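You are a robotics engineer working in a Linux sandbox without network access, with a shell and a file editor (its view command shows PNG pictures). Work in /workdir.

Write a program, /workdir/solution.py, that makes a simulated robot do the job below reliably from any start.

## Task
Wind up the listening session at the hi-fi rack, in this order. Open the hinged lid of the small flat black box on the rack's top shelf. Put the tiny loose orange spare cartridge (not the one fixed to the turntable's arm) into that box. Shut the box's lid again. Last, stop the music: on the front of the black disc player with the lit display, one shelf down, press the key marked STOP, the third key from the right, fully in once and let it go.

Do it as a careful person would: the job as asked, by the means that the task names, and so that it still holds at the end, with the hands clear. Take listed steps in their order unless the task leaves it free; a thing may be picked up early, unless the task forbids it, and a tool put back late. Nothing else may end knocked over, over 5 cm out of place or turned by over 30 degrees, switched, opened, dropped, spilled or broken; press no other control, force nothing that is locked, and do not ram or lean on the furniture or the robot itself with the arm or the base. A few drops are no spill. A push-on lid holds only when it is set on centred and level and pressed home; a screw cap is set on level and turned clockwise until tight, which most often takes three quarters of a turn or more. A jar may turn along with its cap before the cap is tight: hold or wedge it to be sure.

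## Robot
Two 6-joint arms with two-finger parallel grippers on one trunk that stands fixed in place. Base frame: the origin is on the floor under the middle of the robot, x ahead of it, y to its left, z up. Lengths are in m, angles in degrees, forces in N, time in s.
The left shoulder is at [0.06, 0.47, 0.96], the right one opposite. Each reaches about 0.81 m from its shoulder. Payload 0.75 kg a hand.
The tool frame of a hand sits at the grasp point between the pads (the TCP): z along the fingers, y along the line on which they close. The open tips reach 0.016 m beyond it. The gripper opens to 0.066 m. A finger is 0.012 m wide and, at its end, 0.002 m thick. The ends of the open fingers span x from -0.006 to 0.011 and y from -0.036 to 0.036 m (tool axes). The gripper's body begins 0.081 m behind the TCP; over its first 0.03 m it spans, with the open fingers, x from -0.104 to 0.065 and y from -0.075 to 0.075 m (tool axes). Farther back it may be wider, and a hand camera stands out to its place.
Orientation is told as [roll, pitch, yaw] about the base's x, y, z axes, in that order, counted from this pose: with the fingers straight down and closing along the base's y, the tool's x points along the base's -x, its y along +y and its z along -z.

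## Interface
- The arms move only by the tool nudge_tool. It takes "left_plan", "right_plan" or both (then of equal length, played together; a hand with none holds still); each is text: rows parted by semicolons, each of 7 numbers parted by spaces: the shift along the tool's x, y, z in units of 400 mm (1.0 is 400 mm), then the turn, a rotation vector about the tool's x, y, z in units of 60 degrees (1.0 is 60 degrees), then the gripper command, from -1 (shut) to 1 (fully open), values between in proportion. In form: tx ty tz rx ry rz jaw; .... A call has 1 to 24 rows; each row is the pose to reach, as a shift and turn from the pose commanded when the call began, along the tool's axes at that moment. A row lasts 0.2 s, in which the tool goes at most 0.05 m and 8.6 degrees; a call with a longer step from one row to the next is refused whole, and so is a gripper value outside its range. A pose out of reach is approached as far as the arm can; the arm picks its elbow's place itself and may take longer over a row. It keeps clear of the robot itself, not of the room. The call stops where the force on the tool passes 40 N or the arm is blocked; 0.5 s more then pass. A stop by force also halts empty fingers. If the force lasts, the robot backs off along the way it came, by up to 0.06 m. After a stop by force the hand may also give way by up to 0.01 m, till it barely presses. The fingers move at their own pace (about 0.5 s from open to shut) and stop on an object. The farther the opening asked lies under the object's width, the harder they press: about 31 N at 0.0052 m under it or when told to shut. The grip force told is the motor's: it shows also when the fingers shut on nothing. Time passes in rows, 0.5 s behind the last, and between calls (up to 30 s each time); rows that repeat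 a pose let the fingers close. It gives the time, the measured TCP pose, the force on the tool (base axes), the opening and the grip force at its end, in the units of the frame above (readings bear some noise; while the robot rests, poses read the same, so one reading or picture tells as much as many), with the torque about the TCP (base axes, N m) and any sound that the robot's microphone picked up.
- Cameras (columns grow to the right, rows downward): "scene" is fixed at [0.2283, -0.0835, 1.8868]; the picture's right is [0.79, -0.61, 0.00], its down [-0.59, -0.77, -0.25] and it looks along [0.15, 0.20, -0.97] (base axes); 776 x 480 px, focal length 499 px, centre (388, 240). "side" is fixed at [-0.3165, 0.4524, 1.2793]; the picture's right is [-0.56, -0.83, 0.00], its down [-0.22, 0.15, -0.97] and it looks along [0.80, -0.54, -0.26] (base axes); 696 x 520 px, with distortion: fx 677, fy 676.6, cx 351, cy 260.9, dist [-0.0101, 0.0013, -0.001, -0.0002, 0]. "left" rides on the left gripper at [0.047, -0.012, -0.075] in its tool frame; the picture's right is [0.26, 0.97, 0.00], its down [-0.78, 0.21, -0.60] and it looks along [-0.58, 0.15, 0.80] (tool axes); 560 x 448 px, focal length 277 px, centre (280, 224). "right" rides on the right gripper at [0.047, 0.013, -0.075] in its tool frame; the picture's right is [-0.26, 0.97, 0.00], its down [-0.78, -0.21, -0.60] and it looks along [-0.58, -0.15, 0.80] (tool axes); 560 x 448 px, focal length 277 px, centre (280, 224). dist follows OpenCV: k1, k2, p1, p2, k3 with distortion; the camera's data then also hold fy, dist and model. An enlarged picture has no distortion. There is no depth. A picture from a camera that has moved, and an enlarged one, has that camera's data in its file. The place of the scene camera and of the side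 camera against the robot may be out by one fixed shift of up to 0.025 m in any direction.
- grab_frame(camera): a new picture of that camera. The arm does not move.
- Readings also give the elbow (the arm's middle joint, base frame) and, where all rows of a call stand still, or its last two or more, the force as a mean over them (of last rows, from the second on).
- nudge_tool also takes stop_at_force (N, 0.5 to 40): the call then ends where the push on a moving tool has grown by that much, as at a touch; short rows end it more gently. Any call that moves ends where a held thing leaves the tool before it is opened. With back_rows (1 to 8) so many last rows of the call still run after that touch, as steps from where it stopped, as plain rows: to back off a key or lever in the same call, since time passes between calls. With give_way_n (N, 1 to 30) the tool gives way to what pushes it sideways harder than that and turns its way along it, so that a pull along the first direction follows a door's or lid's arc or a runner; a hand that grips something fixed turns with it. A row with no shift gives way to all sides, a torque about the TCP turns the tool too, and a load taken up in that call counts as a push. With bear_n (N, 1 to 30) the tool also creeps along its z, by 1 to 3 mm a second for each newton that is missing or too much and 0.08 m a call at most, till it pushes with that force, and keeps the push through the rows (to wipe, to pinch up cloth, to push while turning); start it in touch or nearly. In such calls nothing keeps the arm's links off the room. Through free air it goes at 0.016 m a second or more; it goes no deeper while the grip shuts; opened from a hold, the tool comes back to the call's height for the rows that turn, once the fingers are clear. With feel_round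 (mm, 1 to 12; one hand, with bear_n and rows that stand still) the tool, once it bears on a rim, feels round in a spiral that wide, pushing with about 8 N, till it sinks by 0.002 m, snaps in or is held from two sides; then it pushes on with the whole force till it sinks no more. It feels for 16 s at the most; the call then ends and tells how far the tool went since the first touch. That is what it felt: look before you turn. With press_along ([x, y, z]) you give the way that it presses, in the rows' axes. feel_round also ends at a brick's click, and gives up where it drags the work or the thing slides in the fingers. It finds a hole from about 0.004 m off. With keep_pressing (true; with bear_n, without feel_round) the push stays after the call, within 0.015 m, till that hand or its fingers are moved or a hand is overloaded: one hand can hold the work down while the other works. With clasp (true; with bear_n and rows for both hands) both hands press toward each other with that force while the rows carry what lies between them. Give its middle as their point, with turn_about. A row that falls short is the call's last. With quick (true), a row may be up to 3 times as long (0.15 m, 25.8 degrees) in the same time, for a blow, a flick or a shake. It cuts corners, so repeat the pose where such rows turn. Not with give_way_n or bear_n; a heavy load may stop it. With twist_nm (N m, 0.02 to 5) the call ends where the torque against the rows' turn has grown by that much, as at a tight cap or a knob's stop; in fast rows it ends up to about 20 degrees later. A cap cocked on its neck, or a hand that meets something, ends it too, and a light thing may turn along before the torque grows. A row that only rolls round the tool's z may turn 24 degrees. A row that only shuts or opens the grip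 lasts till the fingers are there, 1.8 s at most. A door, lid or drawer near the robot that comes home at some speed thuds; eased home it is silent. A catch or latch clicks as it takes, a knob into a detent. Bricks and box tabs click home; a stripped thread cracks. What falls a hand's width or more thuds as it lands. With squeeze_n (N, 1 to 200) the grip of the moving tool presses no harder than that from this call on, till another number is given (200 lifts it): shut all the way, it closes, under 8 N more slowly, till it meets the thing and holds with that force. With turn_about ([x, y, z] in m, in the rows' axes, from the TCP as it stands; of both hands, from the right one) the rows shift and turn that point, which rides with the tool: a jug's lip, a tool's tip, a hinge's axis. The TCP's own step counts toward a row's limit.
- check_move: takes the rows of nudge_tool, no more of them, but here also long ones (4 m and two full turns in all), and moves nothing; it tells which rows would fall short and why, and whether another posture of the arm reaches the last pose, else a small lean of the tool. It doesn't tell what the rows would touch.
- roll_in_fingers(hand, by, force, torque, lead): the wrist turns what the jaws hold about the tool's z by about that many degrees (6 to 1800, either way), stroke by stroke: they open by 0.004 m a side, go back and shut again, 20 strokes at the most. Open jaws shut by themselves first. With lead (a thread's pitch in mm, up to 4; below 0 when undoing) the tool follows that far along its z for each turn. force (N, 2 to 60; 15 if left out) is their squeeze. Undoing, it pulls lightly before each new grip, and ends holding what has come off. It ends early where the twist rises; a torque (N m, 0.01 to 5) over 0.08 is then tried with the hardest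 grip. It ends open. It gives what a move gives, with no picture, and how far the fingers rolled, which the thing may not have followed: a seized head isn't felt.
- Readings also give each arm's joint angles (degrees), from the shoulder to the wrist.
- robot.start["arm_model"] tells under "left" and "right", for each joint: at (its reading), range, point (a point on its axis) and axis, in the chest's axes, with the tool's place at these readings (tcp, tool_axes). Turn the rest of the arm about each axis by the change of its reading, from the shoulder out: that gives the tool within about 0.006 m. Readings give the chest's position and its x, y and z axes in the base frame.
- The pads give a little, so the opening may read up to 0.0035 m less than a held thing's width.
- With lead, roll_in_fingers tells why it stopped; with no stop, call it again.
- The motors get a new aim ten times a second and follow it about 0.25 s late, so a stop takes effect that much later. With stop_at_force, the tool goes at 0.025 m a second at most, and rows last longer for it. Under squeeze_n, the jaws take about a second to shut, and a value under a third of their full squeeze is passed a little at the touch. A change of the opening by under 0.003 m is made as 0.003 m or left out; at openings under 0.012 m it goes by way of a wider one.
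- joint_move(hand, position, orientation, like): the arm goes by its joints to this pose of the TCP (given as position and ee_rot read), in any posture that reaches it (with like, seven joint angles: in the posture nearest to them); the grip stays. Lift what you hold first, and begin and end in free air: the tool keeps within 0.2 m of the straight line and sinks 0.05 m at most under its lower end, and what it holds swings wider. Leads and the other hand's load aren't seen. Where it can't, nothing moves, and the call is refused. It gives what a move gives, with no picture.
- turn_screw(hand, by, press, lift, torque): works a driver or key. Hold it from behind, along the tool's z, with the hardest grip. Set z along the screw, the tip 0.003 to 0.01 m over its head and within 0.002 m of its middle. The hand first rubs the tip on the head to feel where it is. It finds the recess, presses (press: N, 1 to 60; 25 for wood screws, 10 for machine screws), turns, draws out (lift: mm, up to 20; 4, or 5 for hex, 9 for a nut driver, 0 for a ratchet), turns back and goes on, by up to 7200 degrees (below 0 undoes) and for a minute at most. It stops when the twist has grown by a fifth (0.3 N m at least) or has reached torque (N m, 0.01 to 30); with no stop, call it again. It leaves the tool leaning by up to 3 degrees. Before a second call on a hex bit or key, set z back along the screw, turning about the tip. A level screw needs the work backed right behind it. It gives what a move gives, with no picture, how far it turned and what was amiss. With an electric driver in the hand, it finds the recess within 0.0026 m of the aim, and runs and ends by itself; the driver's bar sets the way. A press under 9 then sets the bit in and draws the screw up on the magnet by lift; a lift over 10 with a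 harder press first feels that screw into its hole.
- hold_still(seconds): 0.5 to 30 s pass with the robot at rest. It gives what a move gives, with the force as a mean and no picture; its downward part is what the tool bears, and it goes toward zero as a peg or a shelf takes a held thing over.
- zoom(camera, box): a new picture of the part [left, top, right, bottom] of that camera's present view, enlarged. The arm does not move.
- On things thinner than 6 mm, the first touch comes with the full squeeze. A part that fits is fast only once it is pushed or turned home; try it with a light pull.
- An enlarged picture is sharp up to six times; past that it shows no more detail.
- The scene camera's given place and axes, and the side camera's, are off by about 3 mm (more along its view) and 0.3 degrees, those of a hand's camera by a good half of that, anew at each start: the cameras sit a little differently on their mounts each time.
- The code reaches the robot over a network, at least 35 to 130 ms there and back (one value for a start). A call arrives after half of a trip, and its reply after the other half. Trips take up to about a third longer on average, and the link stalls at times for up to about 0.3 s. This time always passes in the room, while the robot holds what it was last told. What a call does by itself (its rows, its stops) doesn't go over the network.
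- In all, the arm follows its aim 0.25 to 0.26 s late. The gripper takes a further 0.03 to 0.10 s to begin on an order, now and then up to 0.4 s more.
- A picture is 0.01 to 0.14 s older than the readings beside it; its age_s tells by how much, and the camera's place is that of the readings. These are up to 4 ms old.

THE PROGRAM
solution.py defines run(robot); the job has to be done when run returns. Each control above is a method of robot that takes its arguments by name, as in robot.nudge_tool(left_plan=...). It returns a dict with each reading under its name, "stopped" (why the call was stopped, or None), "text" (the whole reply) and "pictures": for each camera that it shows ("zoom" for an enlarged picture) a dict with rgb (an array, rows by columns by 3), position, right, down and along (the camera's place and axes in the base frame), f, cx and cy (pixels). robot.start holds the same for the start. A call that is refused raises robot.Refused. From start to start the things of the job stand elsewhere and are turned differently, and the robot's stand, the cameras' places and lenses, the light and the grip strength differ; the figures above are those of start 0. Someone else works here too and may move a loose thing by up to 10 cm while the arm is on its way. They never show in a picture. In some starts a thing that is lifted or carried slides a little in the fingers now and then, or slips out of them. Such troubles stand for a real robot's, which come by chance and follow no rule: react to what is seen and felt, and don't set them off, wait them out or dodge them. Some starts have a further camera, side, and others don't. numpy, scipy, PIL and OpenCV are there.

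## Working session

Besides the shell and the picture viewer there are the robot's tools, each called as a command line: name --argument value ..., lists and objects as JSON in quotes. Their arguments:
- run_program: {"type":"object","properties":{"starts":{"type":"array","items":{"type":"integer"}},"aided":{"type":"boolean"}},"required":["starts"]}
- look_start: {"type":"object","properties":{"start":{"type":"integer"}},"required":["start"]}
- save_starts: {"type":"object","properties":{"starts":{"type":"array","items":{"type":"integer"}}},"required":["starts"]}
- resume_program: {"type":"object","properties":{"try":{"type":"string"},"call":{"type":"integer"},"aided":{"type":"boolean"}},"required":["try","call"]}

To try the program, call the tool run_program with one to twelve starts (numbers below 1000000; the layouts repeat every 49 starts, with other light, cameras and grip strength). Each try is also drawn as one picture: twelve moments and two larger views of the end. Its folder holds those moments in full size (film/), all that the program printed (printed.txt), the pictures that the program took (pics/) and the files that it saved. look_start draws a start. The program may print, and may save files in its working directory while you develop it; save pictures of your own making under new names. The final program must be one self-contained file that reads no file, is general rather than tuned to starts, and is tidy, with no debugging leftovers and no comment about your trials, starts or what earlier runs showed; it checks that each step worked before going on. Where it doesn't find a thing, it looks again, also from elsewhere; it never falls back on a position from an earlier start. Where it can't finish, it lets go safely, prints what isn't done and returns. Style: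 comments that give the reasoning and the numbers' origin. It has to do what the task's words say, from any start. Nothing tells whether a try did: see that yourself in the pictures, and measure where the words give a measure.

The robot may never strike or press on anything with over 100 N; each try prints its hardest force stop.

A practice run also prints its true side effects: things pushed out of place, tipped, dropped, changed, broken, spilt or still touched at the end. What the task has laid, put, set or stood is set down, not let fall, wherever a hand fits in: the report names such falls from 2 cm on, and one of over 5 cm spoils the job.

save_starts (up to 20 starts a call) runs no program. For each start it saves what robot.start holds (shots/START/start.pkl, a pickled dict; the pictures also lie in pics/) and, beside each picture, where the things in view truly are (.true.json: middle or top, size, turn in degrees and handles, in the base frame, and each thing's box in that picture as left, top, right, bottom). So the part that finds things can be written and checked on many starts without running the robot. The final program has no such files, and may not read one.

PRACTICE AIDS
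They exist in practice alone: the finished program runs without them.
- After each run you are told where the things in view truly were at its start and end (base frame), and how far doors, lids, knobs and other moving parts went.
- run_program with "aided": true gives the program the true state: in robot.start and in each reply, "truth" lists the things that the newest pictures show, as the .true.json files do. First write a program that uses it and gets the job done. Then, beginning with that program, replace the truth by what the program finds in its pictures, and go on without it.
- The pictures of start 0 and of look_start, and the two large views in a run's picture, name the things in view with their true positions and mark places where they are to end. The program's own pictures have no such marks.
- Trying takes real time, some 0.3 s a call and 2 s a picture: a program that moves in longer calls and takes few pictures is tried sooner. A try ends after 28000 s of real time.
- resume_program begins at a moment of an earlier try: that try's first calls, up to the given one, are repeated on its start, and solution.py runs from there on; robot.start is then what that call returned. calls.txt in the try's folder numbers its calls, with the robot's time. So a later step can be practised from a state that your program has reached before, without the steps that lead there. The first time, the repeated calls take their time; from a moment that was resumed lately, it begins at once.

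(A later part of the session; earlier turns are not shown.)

```bash
cd /workdir && cat src/a_core.py src/b_room.py src/c_arm.py
```

```text
from itertools import product

import cv2
import numpy as np
from scipy.optimize import least_squares
from scipy.sparse import coo_matrix
from scipy.sparse.csgraph import dijkstra
from scipy.spatial.transform import Rotation

# ---------------------------------------------------------------- geometry

X, Y, Z = np.eye(3)
FINGERS_DOWN = np.diag([-1.0, 1.0, -1.0])    # the tool's axes at roll = pitch = yaw = 0


class Failed(Exception):
    """A step could not be done."""


def turn(vector):
    return Rotation.from_rotvec(vector).as_matrix()


def turn_vector(matrix):
    return Rotation.from_matrix(matrix).as_rotvec()


def yawed(degrees):
    return turn(Z * np.radians(degrees))


def wrap(degrees):
    return (degrees + 180) % 360 - 180


def aim(heading, dip, roll=0):
    """Tool axes with the fingers on this heading and dipped this far under level.

    At roll 0 the fingers close sideways and the hand camera is under them.
    """
    return yawed(heading) @ turn(Y * np.radians(dip - 90)) @ FINGERS_DOWN @ yawed(roll)


def nearest_rotation(matrix):
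    u, _, v = np.linalg.svd(matrix)
    return u @ v


class Pose:
    """Axes R and origin p; pose @ x carries points or poses out of this frame."""

    def __init__(self, R, p):
        self.R, self.p = np.array(R, float), np.array(p, float)

    def __matmul__(self, other):
        if isinstance(other, Pose):
            return Pose(self.R @ other.R, self.R @ other.p + self.p)
        return np.asarray(other, float) @ self.R.T + self.p

    def inv(self):
        return Pose(self.R.T, -self.R.T @ self.p)

    def shifted(self, by):
        return Pose(self.R, self.p + by)

    def toward(self, other, share):
        step = turn_vector(self.R.T @ other.R) * share
        return Pose(self.R @ turn(step), self.p + (other.p - self.p) * share)

    def apart(self, other):
        """Distance (m) and angle (degrees) to another pose."""
        angle = np.linalg.norm(turn_vector(self.R.T @ other.R))
        return np.linalg.norm(other.p - self.p), np.degrees(angle)

    @property
    def yaw(self):
        return np.degrees(np.arctan2(self.R[1, 0], self.R[0, 0]))


def with_point_at(place, R, point):
    """The tool pose with axes R that has this point of the tool at that place."""
    return Pose(R, np.asarray(place, float) - R @ point)


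class Kinematics:
    """The six turning joints of one arm, from robot.start["arm_model"]."""

    def __init__(self, start, side):
        model = start["arm_model"][side]
        self.used = np.flatnonzero(np.linalg.norm(model["axis"], axis=1) > 0.5)
        chest = Pose(nearest_rotation(np.array(start["chest axes"]).T), start["chest position"])
        self.zero = np.radians(model["at"])[self.used]
        self.low, self.high = np.radians(model["range"])[self.used].T
        self.point = chest @ np.array(model["point"])[self.used]
        axis = np.array(model["axis"])[self.used] @ chest.R.T
        self.axis = axis / np.linalg.norm(axis, axis=1, keepdims=True)
        self.cross = np.array([np.cross(np.eye(3), a) for a in self.axis])
        self.tool = chest @ Pose(nearest_rotation(np.array(model["tool_axes"]).T), model["tcp"])

    def chain(self, q):
        """Tool axes, tool place, joint places and joint axes for joint angles (..., 6)."""
        angle = (np.asarray(q) - self.zero)[..., None, None]
        steps = np.eye(3) + np.sin(angle) * self.cross + (1 - np.cos(angle)) * (self.cross @ self.cross)
        R, place, places, axes = np.eye(3), self.point[0], [], []
        for i, end in enumerate([*self.point[1:], self.tool.p]):
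            R = R @ steps[..., i, :, :]
            places.append(np.broadcast_to(place, R.shape[:-1]))
            axes.append(R @ self.axis[i])
            place = place + R @ (end - self.point[i])
        return R @ self.tool.R, place, np.stack(places, -2), np.stack(axes, -2)

    def pose(self, q):
        return Pose(*self.chain(q)[:2])

    def solve(self, pose, q):
        """Joint angles for a pose, by damped Newton steps from q; None if there are none."""
        for _ in range(40):
            R, p, places, axes = self.chain(q)
            error = np.r_[pose.p - p, turn_vector(pose.R @ R.T)]
            if np.abs(error).max() < 1e-5:
                return q
            jacobian = np.c_[np.cross(axes, p - places), axes].T
            step = jacobian.T @ np.linalg.solve(jacobian @ jacobian.T + 1e-6 * np.eye(6), error)
            q = q + step * min(1, 0.4 / np.abs(step).max())
        return None


# ---------------------------------------------------------------- the hand and the room
# All sizes were measured in camera pictures. The rack's frame has its origin on the top
# shelf under the turntable's front left corner, x toward the wall and y to the left.

SHELF_Z = 0.886            # the top shelf over the floor
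SHELF_LEFT = 0.105         # its left edge
SHELF_RIGHT = -0.586
SHELF_MIDDLE = -0.24       # where its front edge is hollowed out most
COVER_Z = 0.158            # top of the turntable's clear cover
OPEN = 0.066               # the gripper's full opening
TIP_Z = 0.016              # fingertips beyond the TCP


def shelf_front(y):
    """x of the shelves' hollow front edge."""
    return np.interp(np.abs(y - SHELF_MIDDLE), [0, 0.10, 0.20, 0.25, 0.30, 0.35],
                     [-0.033, -0.038, -0.057, -0.077, -0.102, -0.102])


def cuboid_points(low, high, pitch=0.015):
    grid = np.meshgrid(*[np.linspace(a, b, int(np.ceil((b - a) / pitch)) + 1)
                         for a, b in zip(low, high)], indexing="ij")
    points = np.stack(grid, -1).reshape(-1, 3)
    return points[(np.isclose(points, low) | np.isclose(points, high)).any(1)]


def finger_points(side, gap):
    """Outline of a finger: 13 x 2 mm at its tip, tapering out to 57 x 27 mm at its root."""
    return np.array([[x, side * (gap / 2 + y), TIP_Z - back]
                     for back in np.linspace(0, 0.066, 7)
                     for x in (-0.005 - 0.47 * back, 0.008 + 0.2 * back)
                     for y in (0, 0.002 + 0.38 * back)])


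SHUT_FINGERS = np.vstack([finger_points(side, 0) for side in (-1, 1)])
HAND_PARTS = [
    cuboid_points((-0.021, -0.075, -0.111), (0.021, 0.075, -0.078)),    # finger rails
    cuboid_points((-0.036, -0.027, -0.078), (0.021, 0.027, -0.050), 0.03),    # roots of the shut fingers
    cuboid_points((-0.110, -0.022, -0.148), (-0.033, 0.022, -0.092)),   # bracket on the back
    cuboid_points((0.035, -0.026, -0.092), (0.065, 0.026, -0.061)),     # hand camera
    cuboid_points((-0.033, -0.033, -0.225), (0.033, 0.033, -0.111), 0.02)]    # motor and wrist
HAND_BODY = np.vstack(HAND_PARTS)


def cuboid_distance(points, low, high):
    outside = np.maximum(np.subtract(low, points), np.subtract(points, high))
    return np.linalg.norm(np.maximum(outside, 0), axis=-1) + np.minimum(outside.max(-1), 0)


def room_distance(points, origin, ignore=()):
    """Distance of points (base frame) from the fixed things, with the rack's origin at this place."""
    local = points - origin
    x, y, z = np.moveaxis(local, -1, 0)
    plan = np.maximum(shelf_front(y) - x, np.maximum(y - SHELF_LEFT, SHELF_RIGHT - y))
    level = np.minimum(np.abs(z + 0.013) - 0.013, z + 0.225)    # top shelf; all from the next one down
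    parts = {
        "shelf": np.hypot(np.maximum(plan, 0), np.maximum(level, 0)) + np.minimum(np.maximum(plan, level), 0),
        "pillars": np.hypot(np.hypot(x + 0.055, np.abs(y - SHELF_MIDDLE) - 0.30), np.maximum(z + 0.04, 0)) - 0.036,
        "turntable's feet": cuboid_distance(local, (0.02, -0.46, 0), (0.38, -0.02, 0.033)),
        "plinth": cuboid_distance(local, (0, -0.48, 0.033), (0.40, 0, 0.080)),
        "cover": cuboid_distance(local, (0.0105, -0.4725, 0.080), (0.40, -0.0075, COVER_Z)),
        "player": cuboid_distance(local, (0.020, -0.46, -0.23), (0.36, -0.02, -0.118)),
        "fir cones on it": cuboid_distance(local, (0.04, -0.46, -0.118), (0.36, -0.02, -0.06)),
        "left speaker": cuboid_distance(local, (-0.12, 0.58, -1), (0.4, 1.1, 0.25)),
        "right speaker": cuboid_distance(local, (-0.07, -1.3, -1), (0.4, -0.86, 0.11)),
        "robot's table": cuboid_distance(points, (-1, -0.6, 0.772), (0.178, 0.6, 0.836))}
    return np.min([d for name, d in parts.items() if name not in ignore], axis=0)


# ---------------------------------------------------------------- moving an arm

# A joint comes to rest short of its aim by its sag and by its friction, the latter against the
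# way it last moved (degrees, from commands against readings). Aiming that much further cancels it.
SAG = np.radians([0, -2.7, -0.7, 0, 0, 0])    # for each metre that the wrist is out from the shoulder
FRICTION = np.radians([0.13, 0.83, 0.43, 0.2, 0.27, 0.16])
FREE_AIR = 0.025    # clearance on the way from one place to another


class Arm:
    """One arm. Its poses are in the rack's frame, with the joint offsets that its camera found."""

    def __init__(self, robot, side):
        self.robot, self.side = robot, side
        self.kin = Kinematics(robot.start, side)
        self.offset = np.zeros(6)
        self.origin = np.zeros(3)    # of the rack, in the base frame, as this arm sees it
        self.views, self.sounds = [], []
        self.jaw = OPEN
        self.other = None
        self.obstacles = []          # loose things to keep clear of: (pose, low corner, high corner)
        self.random = np.random.default_rng(0)
        # Rows count from the commanded pose, which no reading tells. So the first move is one to a
        # given pose: beside the shoulder, higher than all the furniture, out of the scene camera's way.
        self.commanded = Pose(aim(0, 80), [0.25, 0.48 if side == "left" else -0.48, 1.2])
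        angles = Rotation.from_matrix(self.commanded.R @ FINGERS_DOWN).as_euler("xyz", degrees=True)
        self.take(robot.joint_move(hand=side, position=self.commanded.p.tolist(), orientation=angles.tolist(),
                                   like=list(robot.start[side + "_joint angles"])))
        self.rest = self.goal = self.joints
        self.way = np.zeros(6)       # in which each joint last moved, from -1 to 1
        self.trim = np.zeros(6)      # what is left of the lag near the present posture

    def take(self, reply):
        self.reply = reply
        self.sounds += [line for line in reply["text"].splitlines() if line.startswith("heard")]
        R = Rotation.from_euler("xyz", reply[self.side + "_ee_rot"], degrees=True).as_matrix()
        self.read = Pose(R @ FINGERS_DOWN, reply[self.side + "_position"])
        rough = np.radians(reply[self.side + "_joint angles"])[self.kin.used]
        fine = self.kin.solve(self.read, rough)    # the pose is told more finely than the angles
        self.joints = rough if fine is None or np.abs(fine - rough).max() > 0.02 else fine
        self.gap, self.force = reply[self.side + "_finger_gap"], np.array(reply[self.side + "_ft_force"])

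    def clicked(self, since):
        return any("click" in sound for sound in self.sounds[since:])

    @property
    def q(self):
        return self.joints + self.offset

    @property
    def pose(self):
        return self.pose_at(self.q)

    def pose_at(self, q):
        return self.kin.pose(q).shifted(-self.origin)

    def look(self):
        self.views.append(View(self.robot.grab_frame(camera=self.side)["pictures"][self.side], self))
        return self.views[-1]

    def clearance(self, q, gap=OPEN, ignore=(), fingers=True):
        """Least distance of the arm from the room and from the other arm, for postures (..., 6)."""
        R, p, places, _ = self.kin.chain(q)
        hand = np.vstack([HAND_BODY] + [finger_points(side, gap) for side in (-1, 1) if fingers])
        points = np.concatenate([hand @ np.swapaxes(R, -1, -2) + p[..., None, :], link_points(places)], -2)
        radius = np.r_[np.zeros(len(hand)), np.full(points.shape[-2] - len(hand), 0.04)]
        distance = room_distance(points, self.origin, ignore)
        for pose, low, high in [] if "loose" in ignore else self.obstacles:
            distance = np.minimum(distance, cuboid_distance(pose.inv() @ (points - self.origin), low, high))
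        if self.other:
            R, p, places, _ = self.other.kin.chain(self.other.q)
            spine = np.vstack([link_points(places), np.linspace(places[4], p, 5)])
            near = np.linalg.norm(points[..., ::5, None, :] - spine, axis=-1).min(-1) - 0.11
            distance[..., ::5] = np.minimum(distance[..., ::5], near)
        return (distance - radius).min(-1)

    def allowed(self, q):
        """Inside the joints' ranges, the elbow bent, and away from the straight wrist, where it flips."""
        read = q - self.offset
        inside = ((read > self.kin.low + 0.06) & (read < self.kin.high - 0.06)).all(-1)
        return inside & (read[..., 2] > np.radians(14)) & (read[..., 4] > np.radians(12))

    def posture(self, pose, near=None):
        """Allowed joint angles for a pose, or None."""
        pose = pose.shifted(self.origin)
        wrist = pose @ (-0.2 * Z) - self.kin.point[1]
        if np.linalg.norm(wrist) > 0.606:    # upper arm plus forearm
            return None
        base = np.arctan2(wrist[1], wrist[0])
        seeds = [self.q if near is None else near] + [[base, 0.2, 1.5, a, 1.0, -a] for a in (0, 1.5, -1.5)]
        for seed in seeds:
            q = self.kin.solve(pose, np.array(seed))
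            if q is not None:
                if q[4] < 0:    # the wrist's other solution
                    q = q * [1, 1, 1, 1, -1, 1] + [0, 0, 0, np.pi, 0, np.pi]
                q = (q + np.pi) % (2 * np.pi) - np.pi
                if self.allowed(q):
                    return q
        return None

    def track(self, poses, q, step=0.02, angle=6.0):
        """Postures along straight lines from posture q through these poses, or None."""
        last, path = self.pose_at(q), []
        for pose in poses:
            length, swing = last.apart(pose)
            count = int(max(length / step, swing / angle)) + 1
            for i in range(1, count + 1):
                before, q = q, self.kin.solve(last.toward(pose, i / count).shifted(self.origin), q)
                if q is None or not self.allowed(q) or np.abs(q - before).max() > 0.5:
                    return None
                path.append(q)
            last = pose

    def slide(self, poses, step=0.02, angle=6.0, **options):
        """Move in straight lines through these poses."""
        path = self.track(poses, self.goal + self.offset, step, angle)
        if path is None:
            raise Failed(f"the {self.side} arm can't follow its path")
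        return self.follow(path, **options)

    def route(self, goal):
        """Postures through free air to the goal: direct, or by way of one or two random ones."""
        start = self.goal + self.offset
        ends = np.minimum(self.clearance(np.array([start, goal])) - 0.003, FREE_AIR)

        def free(path):    # close to either end, as much room as there is at that end is enough
            need = np.min([room + 0.03 * np.abs(path - end).max(1) for room, end in zip(ends, (start, goal))], 0)
            inner = np.abs(path - start).max(1) > 0.15
            return self.allowed(path[inner]).all() and (self.clearance(path) >= np.minimum(need, FREE_AIR)).all()

        if free(joint_line(start, goal)):
            return joint_line(start, goal)
        trees = [[(start, [start])], [(goal, [goal])]]
        for attempt in range(1500):
            middle = start + (goal - start) * self.random.random()
            via = middle + self.random.normal(0, 0.15 + attempt / 1500, 6) - [0, 0.15, 0, 0, 0, 0]
            if not self.allowed(via) or self.clearance(via) < FREE_AIR:
                continue
            joined = []
            for tree in trees:
                node, way = min(tree, key=lambda item: np.abs(item[0] - via).sum())
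                if free(joint_line(node, via)):
                    tree.append((via, way + [via]))
                    joined.append(way + [via])
            if len(joined) == 2:
                way = joined[0] + joined[1][-2::-1]
                return np.vstack([joint_line(a, b) for a, b in zip(way, way[1:])])
        raise Failed(f"no free way for the {self.side} arm")

    def go(self, goal, **options):
        """Move through free air to a posture or a pose."""
        if isinstance(goal, Pose):
            goal = self.posture(goal)
        if goal is None:
            raise Failed(f"a pose is out of the {self.side} arm's reach")
        self.trim = np.zeros(6)
        for _ in range(3):    # near the straight wrist, friction alone can read as 40 N and stop the arm
            if not self.follow(self.route(goal), **options):
                return
        raise Failed(f"the {self.side} arm is blocked")

    def true_up(self):
        """In free air: let the moves that follow make up for what the joints are now off their goal."""
        self.trim = np.clip(self.trim + self.goal - self.joints, -0.01, 0.01)

    def ease(self):
        """Start the next move from where the hand is, not from where it was pushing toward."""
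        self.goal = self.joints

    def park(self):
        self.go(self.rest + self.offset)

    def follow(self, path, jaw=None, hold=1, **options):
        """Send postures as rows. Returns why a stop that was asked for came, else None."""
        if jaw is not None:
            self.jaw = jaw
        rows, before = [], self.commanded
        for q in np.asarray(path) - self.offset:
            change, self.goal = q - self.goal, q
            self.way = self.way + (np.sign(change) - self.way) * np.clip(np.abs(change) / np.radians(0.08), 0, 1)
            places = self.kin.chain(q)[2]
            out = np.linalg.norm((places[4] - places[1])[:2])
            pose = self.kin.pose(q + SAG * out + FRICTION * self.way + self.trim)
            length, swing = before.apart(pose)
            count = int(max(length / 0.045, swing / 8.0)) + 1    # a row's limits, with a margin
            rows += [before.toward(pose, i / count) for i in range(1, count + 1)]
            before = pose
        return self.send(rows + rows[-1:] * hold, **options)

    def send(self, rows, **options):
        for first in range(0, len(rows), 24):
            part, back = rows[first:first + 24], self.commanded.inv()
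            numbers = [[*(back @ pose.p) / 0.4, *np.degrees(turn_vector(back.R @ pose.R)) / 60,
                        2 * self.jaw / OPEN - 1] for pose in part]
            plan = "; ".join(" ".join(f"{value:.5f}" for value in row) for row in numbers)
            self.take(self.robot.nudge_tool(**{self.side + "_plan": plan}, **options))
            self.commanded = part[-1]
            if self.reply["stopped"]:
                self.commanded, self.goal = self.read, self.joints
                return self.reply["stopped"]
        return None

    def set_jaw(self, gap, **options):
        self.jaw = gap
        return self.send([self.commanded] * 3, **options)


def joint_line(a, b):
    return np.linspace(a, b, int(np.abs(b - a).max() / 0.07) + 2)[1:]


def link_points(places):
    """Points along the upper arm and the forearm, from the places of the joints."""
    share = np.linspace(0, 1, 9)[:, None]
    shoulder, elbow, wrist = (places[..., None, i, :] for i in (1, 2, 4))
    return np.concatenate([shoulder + (elbow - shoulder) * share[4:], elbow + (wrist - elbow) * share[1:]], -2)
```

```bash
cd /workdir && cat src/d_view.py src/e_survey.py src/g_things.py; cat dev/trace.py dev/full.py; cat tr.sh sm.sh; ls runs/032_start6 runs/032_start6/pics | head -80
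```

```text
# ---------------------------------------------------------------- pictures

class View:
    """A picture with its camera; that of a hand camera is placed in the rack's frame."""

    def __init__(self, picture, arm=None):
        self.rgb = picture["rgb"]
        self.log = np.log(self.rgb.astype(np.float32) + 12)    # evens out light and shade on black
        self.f, self.centre = picture["f"], np.array([picture["cx"], picture["cy"]])
        axes = nearest_rotation(np.array([picture["right"], picture["down"], picture["along"]]).T)
        self.camera = Pose(axes, picture["position"])
        self.free = np.ones(self.rgb.shape[:2], np.uint8)
        if arm:
            self.joints = arm.joints
            self.mount = arm.read.inv() @ self.camera
            for side in (-1, 1):
                rail = [[x, side * y, -0.066] for x in (-0.03, 0.014) for y in (arm.gap / 2, 0.075)]
                outline = self.pixels(arm.read @ np.vstack([finger_points(side, arm.gap), rail]))
                cv2.fillConvexPoly(self.free, cv2.convexHull(np.clip(outline, -5e3, 5e3).astype(np.int32)), 0)
            self.free = cv2.erode(self.free, np.ones((9, 9), np.uint8))
            self.camera = arm.pose @ self.mount
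            self.lines = self.segments()

    def pixels(self, points):
        local = self.camera.inv() @ points
        return self.centre + self.f * local[..., :2] / np.maximum(local[..., 2:], 1e-3)

    def local_rays(self, pixels):
        pixels = np.asarray(pixels, float)
        rays = np.concatenate([(pixels - self.centre) / self.f, np.ones(pixels.shape[:-1] + (1,))], -1)
        return rays / np.linalg.norm(rays, axis=-1, keepdims=True)

    def on_plane(self, pixels, value, axis=2):
        """Where the rays of these pixels meet the plane on which that coordinate has this value."""
        rays = self.local_rays(pixels) @ self.camera.R.T
        return self.camera.p + rays * (value - self.camera.p[axis]) / rays[..., axis:axis + 1]

    def sample(self, image, pixels):
        at = (np.asarray(pixels) - 0.5).astype(np.float32)
        return cv2.remap(image, at[..., 0], at[..., 1], cv2.INTER_LINEAR, borderMode=cv2.BORDER_REPLICATE)

    def shows(self, pixels):
        """Which of these pixels lie in the picture and not behind a finger."""
        at = np.clip(np.floor(pixels), -1, self.free.shape[::-1]).astype(int) + 1
        return np.pad(self.free, 1)[at[..., 1], at[..., 0]] > 0

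    def segments(self):
        """Straight edges of 25 px or more, as the rays of their two ends in the camera's frame."""
        grey = (255 * (cv2.cvtColor(self.rgb, cv2.COLOR_RGB2GRAY) / 255) ** 0.5).astype(np.uint8)
        found = cv2.createLineSegmentDetector(cv2.LSD_REFINE_STD, 0.8, 0.7, 0.8).detect(grey)[0]
        ends = np.zeros((0, 2, 2)) if found is None else found.reshape(-1, 2, 2) + 0.6
        along = ends[:, :1] + np.linspace(0, 1, 7)[:, None] * (ends[:, 1:] - ends[:, :1])
        long = np.linalg.norm(ends[:, 1] - ends[:, 0], axis=1) >= 25
        return self.local_rays(ends[long & (self.shows(along).mean(1) > 0.8)])


# ---------------------------------------------------------------- calibrating an arm against the room
# The joints read some degrees off, which puts the fingers centimetres off. Nearly all straight
# edges in the room run along x, y or z, so the offsets are those that make them do so in the pictures.

OFFSET_SPREAD = np.radians([1, 0.6, 0.6, 2.5, 2.5, 4])    # how far each joint tends to be off

# Edges of the turntable: the axis that it runs along, then the other two coordinates.
RACK_EDGES = [(0, 0, 0.080), (0, 0, 0.033), (0, -0.0075, COVER_Z), (0, -0.472, COVER_Z),
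              (1, 0, 0.080), (1, 0.0015, 0.033), (1, 0.0105, COVER_Z), (1, 0.0395, 0.008)]


def slant(lines):
    """Angle of each line (the rays of its two ends) from each axis, how well it shows, and the line's length."""
    middle = lines.sum(1) / np.linalg.norm(lines.sum(1), axis=1, keepdims=True)
    half = (lines[:, 1] - lines[:, 0]) / 2
    normals, length = np.cross(middle[:, None], np.eye(3)), np.linalg.norm(half, axis=1)
    clear = np.linalg.norm(normals, axis=2)    # small where the axis points at the camera
    return (normals @ half[:, :, None])[..., 0] / (clear * length[:, None]), clear, length


def calibrate(arm, reach):
    """Fit the joint offsets to all of the arm's pictures, then seek the rack within reach of its place."""
    views = arm.views
    owner = np.concatenate([np.full(len(view.lines), i) for i, view in enumerate(views)])
    in_tool = np.concatenate([view.lines @ view.mount.R.T for view in views])
    joints, each = np.array([view.joints for view in views]), np.arange(len(owner))

    def lines(offset):
        return in_tool @ np.swapaxes(arm.kin.chain(joints + offset)[0], 1, 2)[owner]

    for tolerance in np.repeat(np.radians([4, 2, 1, 0.5, 0.3]), 3):
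        angles, clear, length = slant(lines(arm.offset))
        axis = (np.abs(angles) + (clear < 0.25)).argmin(1)
        spread = np.hypot(tolerance, 0.25 / views[0].f / length)    # a line's ends are good to 0.25 px
        miss = np.abs(angles[each, axis]) / spread
        weight = 0.8 / spread / (1 + (miss / 1.5) ** 2)
        arm.offset = least_squares(lambda x: np.r_[slant(lines(x))[0][each, axis] * weight, x / OFFSET_SPREAD],
                                   arm.offset, x_scale=OFFSET_SPREAD, max_nfev=3).x

    # Each line votes for the shifts of the rack that lay one of the turntable's edges on it.
    eyes = np.array([(arm.pose_at(view.joints + arm.offset) @ view.mount).p for view in views])[owner]
    rays = lines(arm.offset).sum(1)
    across, up = np.arange(-reach, reach, 0.0005), np.arange(-0.01, 0.01, 0.0005)
    votes = np.zeros((2, len(across), len(up))) - 0.2 * (across[:, None] / reach) ** 2    # in doubt, stay
    for along, place, height in RACK_EDGES:
        other, use = 1 - along, (axis == along) & (miss < 2)
        flat = rays[use] / np.hypot(rays[use, other], rays[use, 2])[:, None]
        du, dz = place - eyes[use, other], height - eyes[use, 2]
        depth = du * flat[:, other] + dz * flat[:, 2]
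        met = eyes[use, along] + depth * flat[:, along]
        on_it = (depth > 0) & (np.abs(met - (0.2, -0.24)[along]) < 0.25)
        off = (du + across[:, None, None]) * flat[:, 2] - (dz + up[:, None]) * flat[:, other]
        votes[other] += np.exp(-0.5 * (off / 0.001) ** 2) @ (np.minimum(length[use], 0.2) * on_it)
    level = votes.max(1).sum(0).argmax()
    arm.origin = arm.origin + [*across[votes[:, :, level].argmax(1)], up[level]]
    for view in views:
        view.camera = arm.pose_at(view.joints + arm.offset) @ view.mount
    return votes[:, :, level].max(1).min()


def find_rack(view):
    """Rough origin of the rack from the scene camera, by the yellow label on the black record."""
    label = np.array([0.219, -0.187, 0.110])    # in the rack's frame; it is 0.1 m across
    x, y = np.meshgrid(np.arange(0.2, 1.1, 0.004), np.arange(-0.5, 0.5, 0.004))
    pixels = view.pixels(np.stack([x, y, 0 * x + SHELF_Z + label[2]], -1))
    red, green, blue = np.moveaxis(view.sample(view.log, pixels), -1, 0)
    u, v = np.mgrid[-25:26, -25:26] * 0.004
    radius, sector = np.hypot(u, v), np.floor(np.arctan2(u, v) / np.pi * 4) % 8

    def yellow_over(part):
        return cv2.filter2D(np.minimum(red, green) * 1.5 - blue, -1, np.float32(part) / part.sum())

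    ring = np.sort([yellow_over((radius > 0.058) & (radius < 0.1) & (sector == i)) for i in range(8)], 0)
    _, score, _, (column, row) = cv2.minMaxLoc(yellow_over(radius < 0.045) - ring[-2])
    if score < 0.7:    # the label scores 0.9 or more, patches of floor 0.55 at most
        return None
    return np.array([x[row, column] - label[0], y[row, column] - label[1], SHELF_Z])


# ---------------------------------------------------------------- finding the cartridge

CARTRIDGE = np.array([0.024, 0.016, 0.015])    # its orange body; a gold stub adds 4 mm at one end
CORNERS = np.array([[x, y, z] for x in (-0.5, 0.5) for y in (-0.5, 0.5) for z in (-0.5, 0.5)])


def orange_blobs(view):
    """Outlines of the deep orange patches (red is about 4 times green), which wood and brass are not."""
    red, green, _ = np.moveaxis(blur(view.rgb.astype(np.float32), 0.7), -1, 0)
    orange = cv2.morphologyEx(red - 2.1 * green, cv2.MORPH_CLOSE, np.ones((3, 3), np.uint8))
    count, labels, stats, _ = cv2.connectedComponentsWithStats(np.uint8((orange > 15) & (orange > 0.15 * red)))
    for i in range(1, count):
        if 25 < stats[i, cv2.CC_STAT_AREA] < 12000:
            rows, columns = np.nonzero((labels == i) & (orange > 0.4 * np.median(orange[labels == i])))
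            yield cv2.convexHull(np.c_[columns, rows].astype(np.int32))[:, 0] + 0.5


def fit_cartridge(view, blob, floor):
    """The pose of a block on this floor whose silhouette is the blob, and the misfit (m)."""
    spokes = np.array([np.cos(np.arange(24) * np.pi / 12), np.sin(np.arange(24) * np.pi / 12)])
    extent = (blob @ spokes).max(0) + 0.2
    middle = view.on_plane((blob.min(0) + blob.max(0)) / 2, floor + CARTRIDGE[2] / 2)
    scale = np.linalg.norm(middle - view.camera.p) / view.f

    def misfit(x):    # edges are good to 1 px, the camera's height to 2 mm
        block = Pose(yawed(x[3]), middle + x[:3] * 0.001) @ (CORNERS * (CARTRIDGE - 0.001))    # less its rounding
        return np.r_[(view.pixels(block) @ spokes).max(0) - extent, x[2] / 2]

    fit = min((least_squares(misfit, [0, 0, 0, yaw], x_scale=[1, 1, 1, 5], loss="soft_l1", f_scale=0.7, max_nfev=20)
               for yaw in (0, 45, 90, 135)), key=lambda fit: fit.cost)
    return Pose(yawed(fit.x[3]), middle + fit.x[:3] * 0.001), np.abs(fit.fun).mean() * scale + abs(fit.x[2]) * 1e-4


def find_cartridge(view, floor=0.0):
    """The cartridge where it lies in the open on the top shelf, or None.

    The one on the tone arm, the curtains and the floor drop out: their rays don't end on the bare shelf.
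    """
    fits = []
    for blob in orange_blobs(view):
        x, y, _ = place = view.on_plane(blob.mean(0), floor + CARTRIDGE[2] / 2)
        ahead = (view.camera.inv() @ place)[2] > 0.03
        on_shelf = shelf_front(y) - 0.01 < x < 0.4 and SHELF_RIGHT < y < SHELF_LEFT + 0.02
        if ahead and on_shelf and (x < 0.03 or not -0.48 < y < 0) and view.shows(blob + 3 * np.sign(blob - blob.mean(0))).all():
            fits.append(fit_cartridge(view, blob, floor))
    pose, misfit = min(fits, key=lambda fit: fit[1], default=(None, 1))
    view.fits = fits
    return pose if misfit < 0.0013 else None


# ---------------------------------------------------------------- finding the key

PANEL = np.array([[0, 0, -1], [-1, 0, 0], [0, 1, 0]])    # axes of the player's front as one reads it
STOP_KEY = np.array([0.018, -0.354, -0.185])             # the middle of its face, in the rack's frame

# "STOP" as printed on it, 0.4 mm a pixel.
STOP_WORD = bitmap("""
    00000000000000 07f1ffc3f83fe0 1ffbffeffe3ff8 1ffdffcfff3ff8 1e383e1e1f3c7c 1e001c1e0f3c3c
    1fc01c1c07bc7c 0ff81c3c07bff8 03fc1c3c07bff8 007c1c1c073ff0 081c1c1e0f3f80 3c3c1c1f1f3c00
    1ffc1c0ffe3c00 1ff81c07fc3c00 07f01801f83800 00000000000000""")


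def find_stop_key(view):
    """The middle of the key that is marked STOP, or None."""
    pattern, frame, pitch = 1 + np.pad(STOP_WORD, ((6, 6), (4, 4))), Pose(PANEL, STOP_KEY), 0.0004
    image = blur(flat_patch(view, frame, 164, 88, pitch)[0], 1)    # 20 mm to either side, 12 mm up and down
    _, _, _, (u, v) = cv2.minMaxLoc(cv2.matchTemplate(image, blur(pattern, 1.5), cv2.TM_CCOEFF_NORMED))
    _, frame = fit_print(view, pattern, frame @ Pose(np.eye(3), np.array([u - 50, 30 - v, 0]) * pitch), pitch)
    word, shown = flat_patch(view, frame, *STOP_WORD.shape[::-1], pitch)    # all keys have that outline
    score = np.corrcoef(word.ravel(), blur(STOP_WORD, 0.8).ravel())[0, 1]
    view.fit = score
    return frame.p if score > 0.7 and shown.mean() > 0.7 else None

import sys as _sys, time as _time
_LOG=open('trace.txt','w'); LAST={}; MOVES=[]
def log(*a): print(*a,file=_LOG,flush=True)
def true_state(A):
    o=A.reply; b=tr(o,'stylus box'); l=tr(o,'stylus box lid'); c=tr(o,'spare cartridge'); O=LAST.get('origin'); s=''
    if O is None: return s
    mm=lambda v:' '.join('%d'%x for x in np.round((np.array(v)-O)*1000))
    if b: s+='box %s y%d t%d'%(mm(b['centre']),wrap(b['yaw']+90),b['tilt'])
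    if l: s+=' lid %.1f'%l['now']
    k=tr(o,'disc player stop key')
    if k and k['now']>1e-4: s+=' KEY %.1f'%(k['now']*1000)
    if c: s+=' | c %s y%d t%d'%(mm(c['centre']),c['yaw'],c['tilt'])
    return s
def _who():
    f=_sys._getframe(2)
    while f and not isinstance(f.f_locals.get('self'),Job) and f.f_code.co_name not in('run','probe'): f=f.f_back
    return '%s:%d'%(f.f_code.co_name[:12],f.f_lineno) if f else '?'
_send=Arm.send
def _tsend(A,rows,**k):
    j0=A.joints; c0=A.commanded; r=_send(A,rows,**k); P=A.pose; z=P.R[:,2]
    aims=[]; q=j0
    for row in [c0]+rows:
        q2=A.kin.solve(row,q); q=q if q2 is None else q2; aims.append(q)
    MOVES.append((A.side,_who(),j0,np.array(aims),A.joints,r))
    log('%-16s %s n%-2d t%.0f tip %s h%d d%d g%d f %s | %s%s'%(_who(),A.side[0],len(rows),A.reply['clock'],' '.join('%d'%v for v in np.round(P@[0.002,0,TIP_Z]*1000)),np.degrees(np.arctan2(z[1],z[0])),np.degrees(np.arcsin(-z[2])),A.gap*1000,' '.join('%d'%v for v in A.reply[A.side+'_ft_force']),true_state(A),' STOP '+r[:70] if r else ''),' '.join(l for l in A.reply['text'].split('\n') if l and not l.startswith(('left_','right_','chest','clock','stopped','left joints','right joints')))[:160])
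    return r
Arm.send=_tsend
_look=Arm.look
def _tlook(A):
    o=A.robot.grab_frame(camera=A.side); A.views.append(View(o['pictures'][A.side],A)); o=dict(o,side=A.side,joints=A.joints,gap=A.gap,who=_who(),offset=A.offset,origin=A.origin); A.views[-1].o=o; SHOTS.append(o)
    return A.views[-1]
Arm.look=_tlook
_cal=calibrate
def calibrate(A,reach):
    r=_cal(A,reach); log('CAL',A.side,len(A.views),np.degrees(A.offset).round(2),None if LAST.get('origin') is None else ((A.origin-LAST['origin'])*1000).round(1),r); return r
def begin(robot):
    SHOTS.append(dict(robot.start)); LAST['origin']=true_origin(robot.start)
    if LAST['origin'] is None and robot.start.get('truth'): LAST['origin']=true_origin(robot.grab_frame(camera='right'))
    SHOTS[0]['origin']=LAST['origin']
def side_shot(robot,X,r=0.1,cam='side'):
    if cam not in robot.start['pictures']: return
    v=View(robot.start['pictures'][cam]); X=np.array(X)+LAST['origin']; u,w=v.pixels(X); k=v.f*r/np.linalg.norm(X-v.camera.p); H,W=v.rgb.shape[:2]
    b=[max(0,int(u-k*1.3)),max(0,int(w-k)),min(W,int(u+k*1.3)),min(H,int(w+k))]
    if b[2]-b[0]>20 and b[3]-b[1]>20: robot.zoom(camera=cam,box=b)
def dump(): pickle.dump(SHOTS,open('shots.pkl','wb')); pickle.dump(MOVES,open('moves.pkl','wb'))
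def tbox(A):
    b=tr(A.reply,'stylus box'); return Pose(yawed(b['yaw']+90),np.r_[b['centre'][:2],SHELF_Z]-LAST['origin'])

_run=run
def _wrap(name):
    f=getattr(Job,name)
    def g(J,*a,**k):
        t=_time.process_time(); log('>>',name,*[round(x,3) for x in a if isinstance(x,(int,float))]); r=f(J,*a,**k)
        log('<<',name,r if isinstance(r,(bool,np.bool_,float,np.ndarray)) else '','box',J.box and (J.box.p*1000).round(),J.box and round(J.box.yaw),'lid',J.lid,'cart',J.cartridge and ((J.cartridge.p*1000).round(),round(J.cartridge.yaw)),'cpu %.1f'%(_time.process_time()-t)); return r
    setattr(Job,name,g)
for _n in 'open_lid crack_lid get_under_lid lower_lid press_key seek_key raise_lid look_into_box shut_lid press_lid put_box_back seek_cartridge stow_cartridge pick carry press_stop hover_over_box plan_relay seek_box'.split(): _wrap(_n)
def run(robot):
    begin(robot)
    try: _run(robot)
    finally: dump()
#!/bin/bash
# tr.sh run [from regex] [to regex] [keep cartridge]
sed -E 's/(left|right) joints allow.*//; s/  +/ /g; s/ cart (None|\(array.*\)) cpu/ cpu/' /workdir/runs/$1/trace.txt | awk -v a="${2:-.}" -v b="${3:-ZZZZ}" '$0~a{p=1} p{print} p&&$0~b{exit}' | grep -v '^>>' | if [ -z "$4" ]; then sed -E 's/ \| c [-0-9 ]*y[-0-9]* t[0-9]+//'; else cat; fi | sed -E 's/^([a-z_]{1,9})[a-z_]*:/\1:/' | cut -c1-200
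#!/bin/bash
# sm.sh NNN : one-line summaries of the steps of a batch
for d in /workdir/runs/$1_*; do echo "== $(basename $d) $(grep -o 'CAL left.*\]' $d/trace.txt | grep -o '\[[^[]*$') $(tail -1 $d/printed.txt | cut -c1-100)"
python3 - $d <<'PY'
import sys,re
L=open(sys.argv[1]+'/trace.txt').read().split('\n'); out=[]; last=''
for i,l in enumerate(L):
    m=re.search(r'box (-?\d+) (-?\d+) \d+ y(-?\d+) t(\d+) lid (-?[\d.]+)',l)
    if m: last=m
    if 'STOP stopped' in l or 'leant' in l: out.append('!'+l.split(':')[0][:8]+('(lean %s)'%re.search(r'up to (\d+)',l).group(1) if 'leant' in l and re.search(r'up to (\d+)',l) else ''))
    if l.startswith('<<'):
        w=l.split(); n=w[1]
        if n=='hover_over_box': out.append('h(%s,%s,%s)'%last.group(1,2,3) if last else 'h')
        elif n=='crack_lid': out.append('crack %d/%s'%(float(w[2])*1000,last.group(5)))
        elif n in('get_under_lid','pick','press_key'): out.append(n[:9]+('+' if w[2]=='True' else '-'))
        elif n in('raise_lid','lower_lid','press_lid'): out.append('%s(%s,%s,%d)'%(n[:5],last.group(1),last.group(2),float(last.group(5))))
        elif n in('seek_cartridge','plan_relay','seek_box','carry'): out.append(n)
print(*out)
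PY
done
runs/032_start6:
calls.txt
film
film.png
moves.pkl
pics
printed.txt
shots.pkl
solution.py
trace.txt

runs/032_start6/pics:
000_left.json
000_left.png
000_right.json
000_right.png
000_scene.json
000_scene.png
000_side.json
000_side.png
005_scene.json
005_scene.png
007_left.json
007_left.png
010_left.json
010_left.png
012_left.json
012_left.png
015_left.json
015_left.png
017_left.json
017_left.png
020_left.json
020_left.png
022_left.json
022_left.png
026_right.json
026_right.png
029_right.json
029_right.png
031_right.json
031_right.png
034_right.json
034_right.png
036_right.json
036_right.png
039_right.json
039_right.png
044_left.json
044_left.png
047_left.json
047_left.png
055_left.json
055_left.png
062_left.json
062_left.png
069_left.json
069_left.png
077_left.json
077_left.png
084_left.json
084_left.png
107_left.json
107_left.png
109_left.json
109_left.png
111_left.json
111_left.png
115_left.json
115_left.png
117_left.json
117_left.png
119_left.json
119_left.png
121_left.json
121_left.png
124_left.json
124_left.png
126_left.json
126_left.png
```

```bash
cd /workdir && ./tr.sh 032_start6 '>> crack_lid' | head -70
```

```text
crack_lid:952 l n34 t143 tip 54 159 18 h-90 d-3 g0 f -22 -6 8 | box 53 68 13 y-88 t0 lid -0.0 
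crack_lid:953 l n4 t145 tip 53 137 10 h-89 d-3 g0 f 23 7 -11 | box 53 68 13 y-88 t0 lid -0.0 
crack_lid:957 l n7 t147 tip 53 116 16 h-89 d-3 g0 f 21 10 -11 | box 51 60 13 y-90 t0 lid -0.0 
crack_lid:957 l n2 t148 tip 53 116 16 h-89 d-3 g0 f 20 13 -11 | box 52 60 13 y-90 t0 lid -0.0 
crack_lid:957 l n2 t149 tip 54 116 16 h-89 d-3 g0 f 19 16 -10 | box 52 60 13 y-90 t0 lid -0.0 
crack_lid:957 l n2 t150 tip 54 116 16 h-88 d-3 g0 f 18 17 -10 | box 53 60 13 y-90 t0 lid -0.0 
crack_lid:957 l n2 t151 tip 54 116 16 h-88 d-3 g0 f 17 19 -10 | box 53 60 13 y-90 t0 lid -0.0 
crack_lid:957 l n2 t152 tip 55 116 16 h-87 d-3 g0 f 18 23 -11 | box 53 60 13 y-90 t0 lid -0.0 
crack_lid:957 l n2 t153 tip 55 116 16 h-87 d-3 g0 f 19 25 -11 | box 53 60 13 y-90 t1 lid -0.0 
crack_lid:965 l n4 t154 tip 56 117 24 h-86 d-4 g17 f 20 22 -12 | box 53 60 15 y-90 t2 lid 3.7 
crack_lid:966 l n8 t157 tip 53 138 32 h-90 d-3 g17 f -20 -6 7 | box 49 61 13 y-90 t0 lid 3.3 
<< crack_lid 0.11593780363533286 box [53. 65. 0.] -88 lid 0 cpu 0.3
get_under:975 l n4 t158 tip 53 131 22 h-90 d-1 g0 f 17 5 -6 | box 49 61 13 y-90 t0 lid 3.3 
get_under:976 l n7 t160 tip 54 117 18 h-89 d-1 g0 f 18 13 -9 | box 51 60 13 y-90 t0 lid 2.6 
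get_under:977 l n4 t161 tip 54 117 22 h-88 d0 g16 f 24 12 -12 | box 51 60 17 y-90 t0 lid 2.6 
get_under:978 l n8 t164 tip 54 116 26 h-89 d25 g16 f 23 9 -6 | box 50 60 15 y-90 t2 lid 7.7 
get_under:981 l n8 t166 tip 53 144 32 h-90 d15 g11 f -14 -4 2 | box 50 61 13 y-90 t0 lid 9.6 
<< get_under_lid False box [53. 65. 0.] -88 lid 0 cpu 0.1
tour:853 l n22 t171 tip -48 81 157 h-20 d62 g65 f 16 -3 3 | box 50 61 13 y-90 t0 lid 9.6 
tour:853 l n9 t175 tip -38 81 96 h-19 d50 g65 f 15 -4 1 | box 50 61 13 y-90 t0 lid 9.6 
tour:853 l n12 t180 tip -78 91 188 h-14 d68 g65 f 1 0 -7 | box 50 61 13 y-90 t0 lid 9.6 
<< look_into_box box [60. 57. 0.] 80 lid 0 cpu 3.7
hover_ove:875 l n25 t187 tip 52 63 63 h-41 d64 g57 f -16 2 -1 | box 50 61 13 y-90 t0 lid 9.6 
tour:853 l n7 t189 tip -40 101 177 h-25 d68 g65 f 17 -2 5 | box 50 61 13 y-90 t0 lid 9.6 
<< seek_box box [59. 55. 0.] 82 lid 0 cpu 0.6
hover_ove:875 l n7 t192 tip 50 60 63 h-41 d64 g57 f -18 2 -1 | box 50 61 13 y-90 t0 lid 9.6 
tour:853 l n7 t194 tip -40 102 177 h-24 d68 g65 f 17 -3 3 | box 50 61 13 y-90 t0 lid 9.6 
<< seek_box box [59. 55. 0.] 82 lid 0 cpu 0.9
hover_ove:875 l n7 t198 tip 51 61 63 h-40 d64 g57 f -18 2 -1 | box 50 61 13 y-90 t0 lid 9.6 
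tour:853 l n7 t200 tip -41 101 176 h-25 d68 g65 f 11 0 0 | box 50 61 13 y-90 t0 lid 9.6 
tour:853 l n8 t203 tip 38 130 181 h-40 d68 g65 f -19 1 -9 | box 50 61 13 y-90 t0 lid 9.6 
<< seek_box box [55. 52. 0.] -94 lid 0 cpu 1.3
hover_ove:875 l n8 t206 tip 49 59 64 h-41 d65 g57 f 2 0 6 | box 50 61 13 y-90 t0 lid 9.6 
tour:853 l n7 t208 tip -41 101 177 h-24 d68 g65 f 16 -2 3 | box 50 61 13 y-90 t0 lid 9.6 
tour:853 l n8 t211 tip 39 130 181 h-39 d68 g65 f -20 0 -11 | box 50 61 13 y-90 t0 lid 9.6 
<< seek_box box [55. 52. 0.] 86 lid 0 cpu 1.4
hover_ove:875 l n8 t214 tip 47 59 63 h-41 d64 g57 f 1 0 6 | box 50 61 13 y-90 t0 lid 9.6 
tour:853 l n7 t217 tip -40 100 177 h-24 d68 g65 f 16 -2 4 | box 50 61 13 y-90 t0 lid 9.6 
tour:853 l n8 t220 tip 39 130 181 h-40 d68 g65 f -21 1 -9 | box 50 61 13 y-90 t0 lid 9.6 
<< seek_box box [55. 52. 0.] -94 lid 0 cpu 1.5
```

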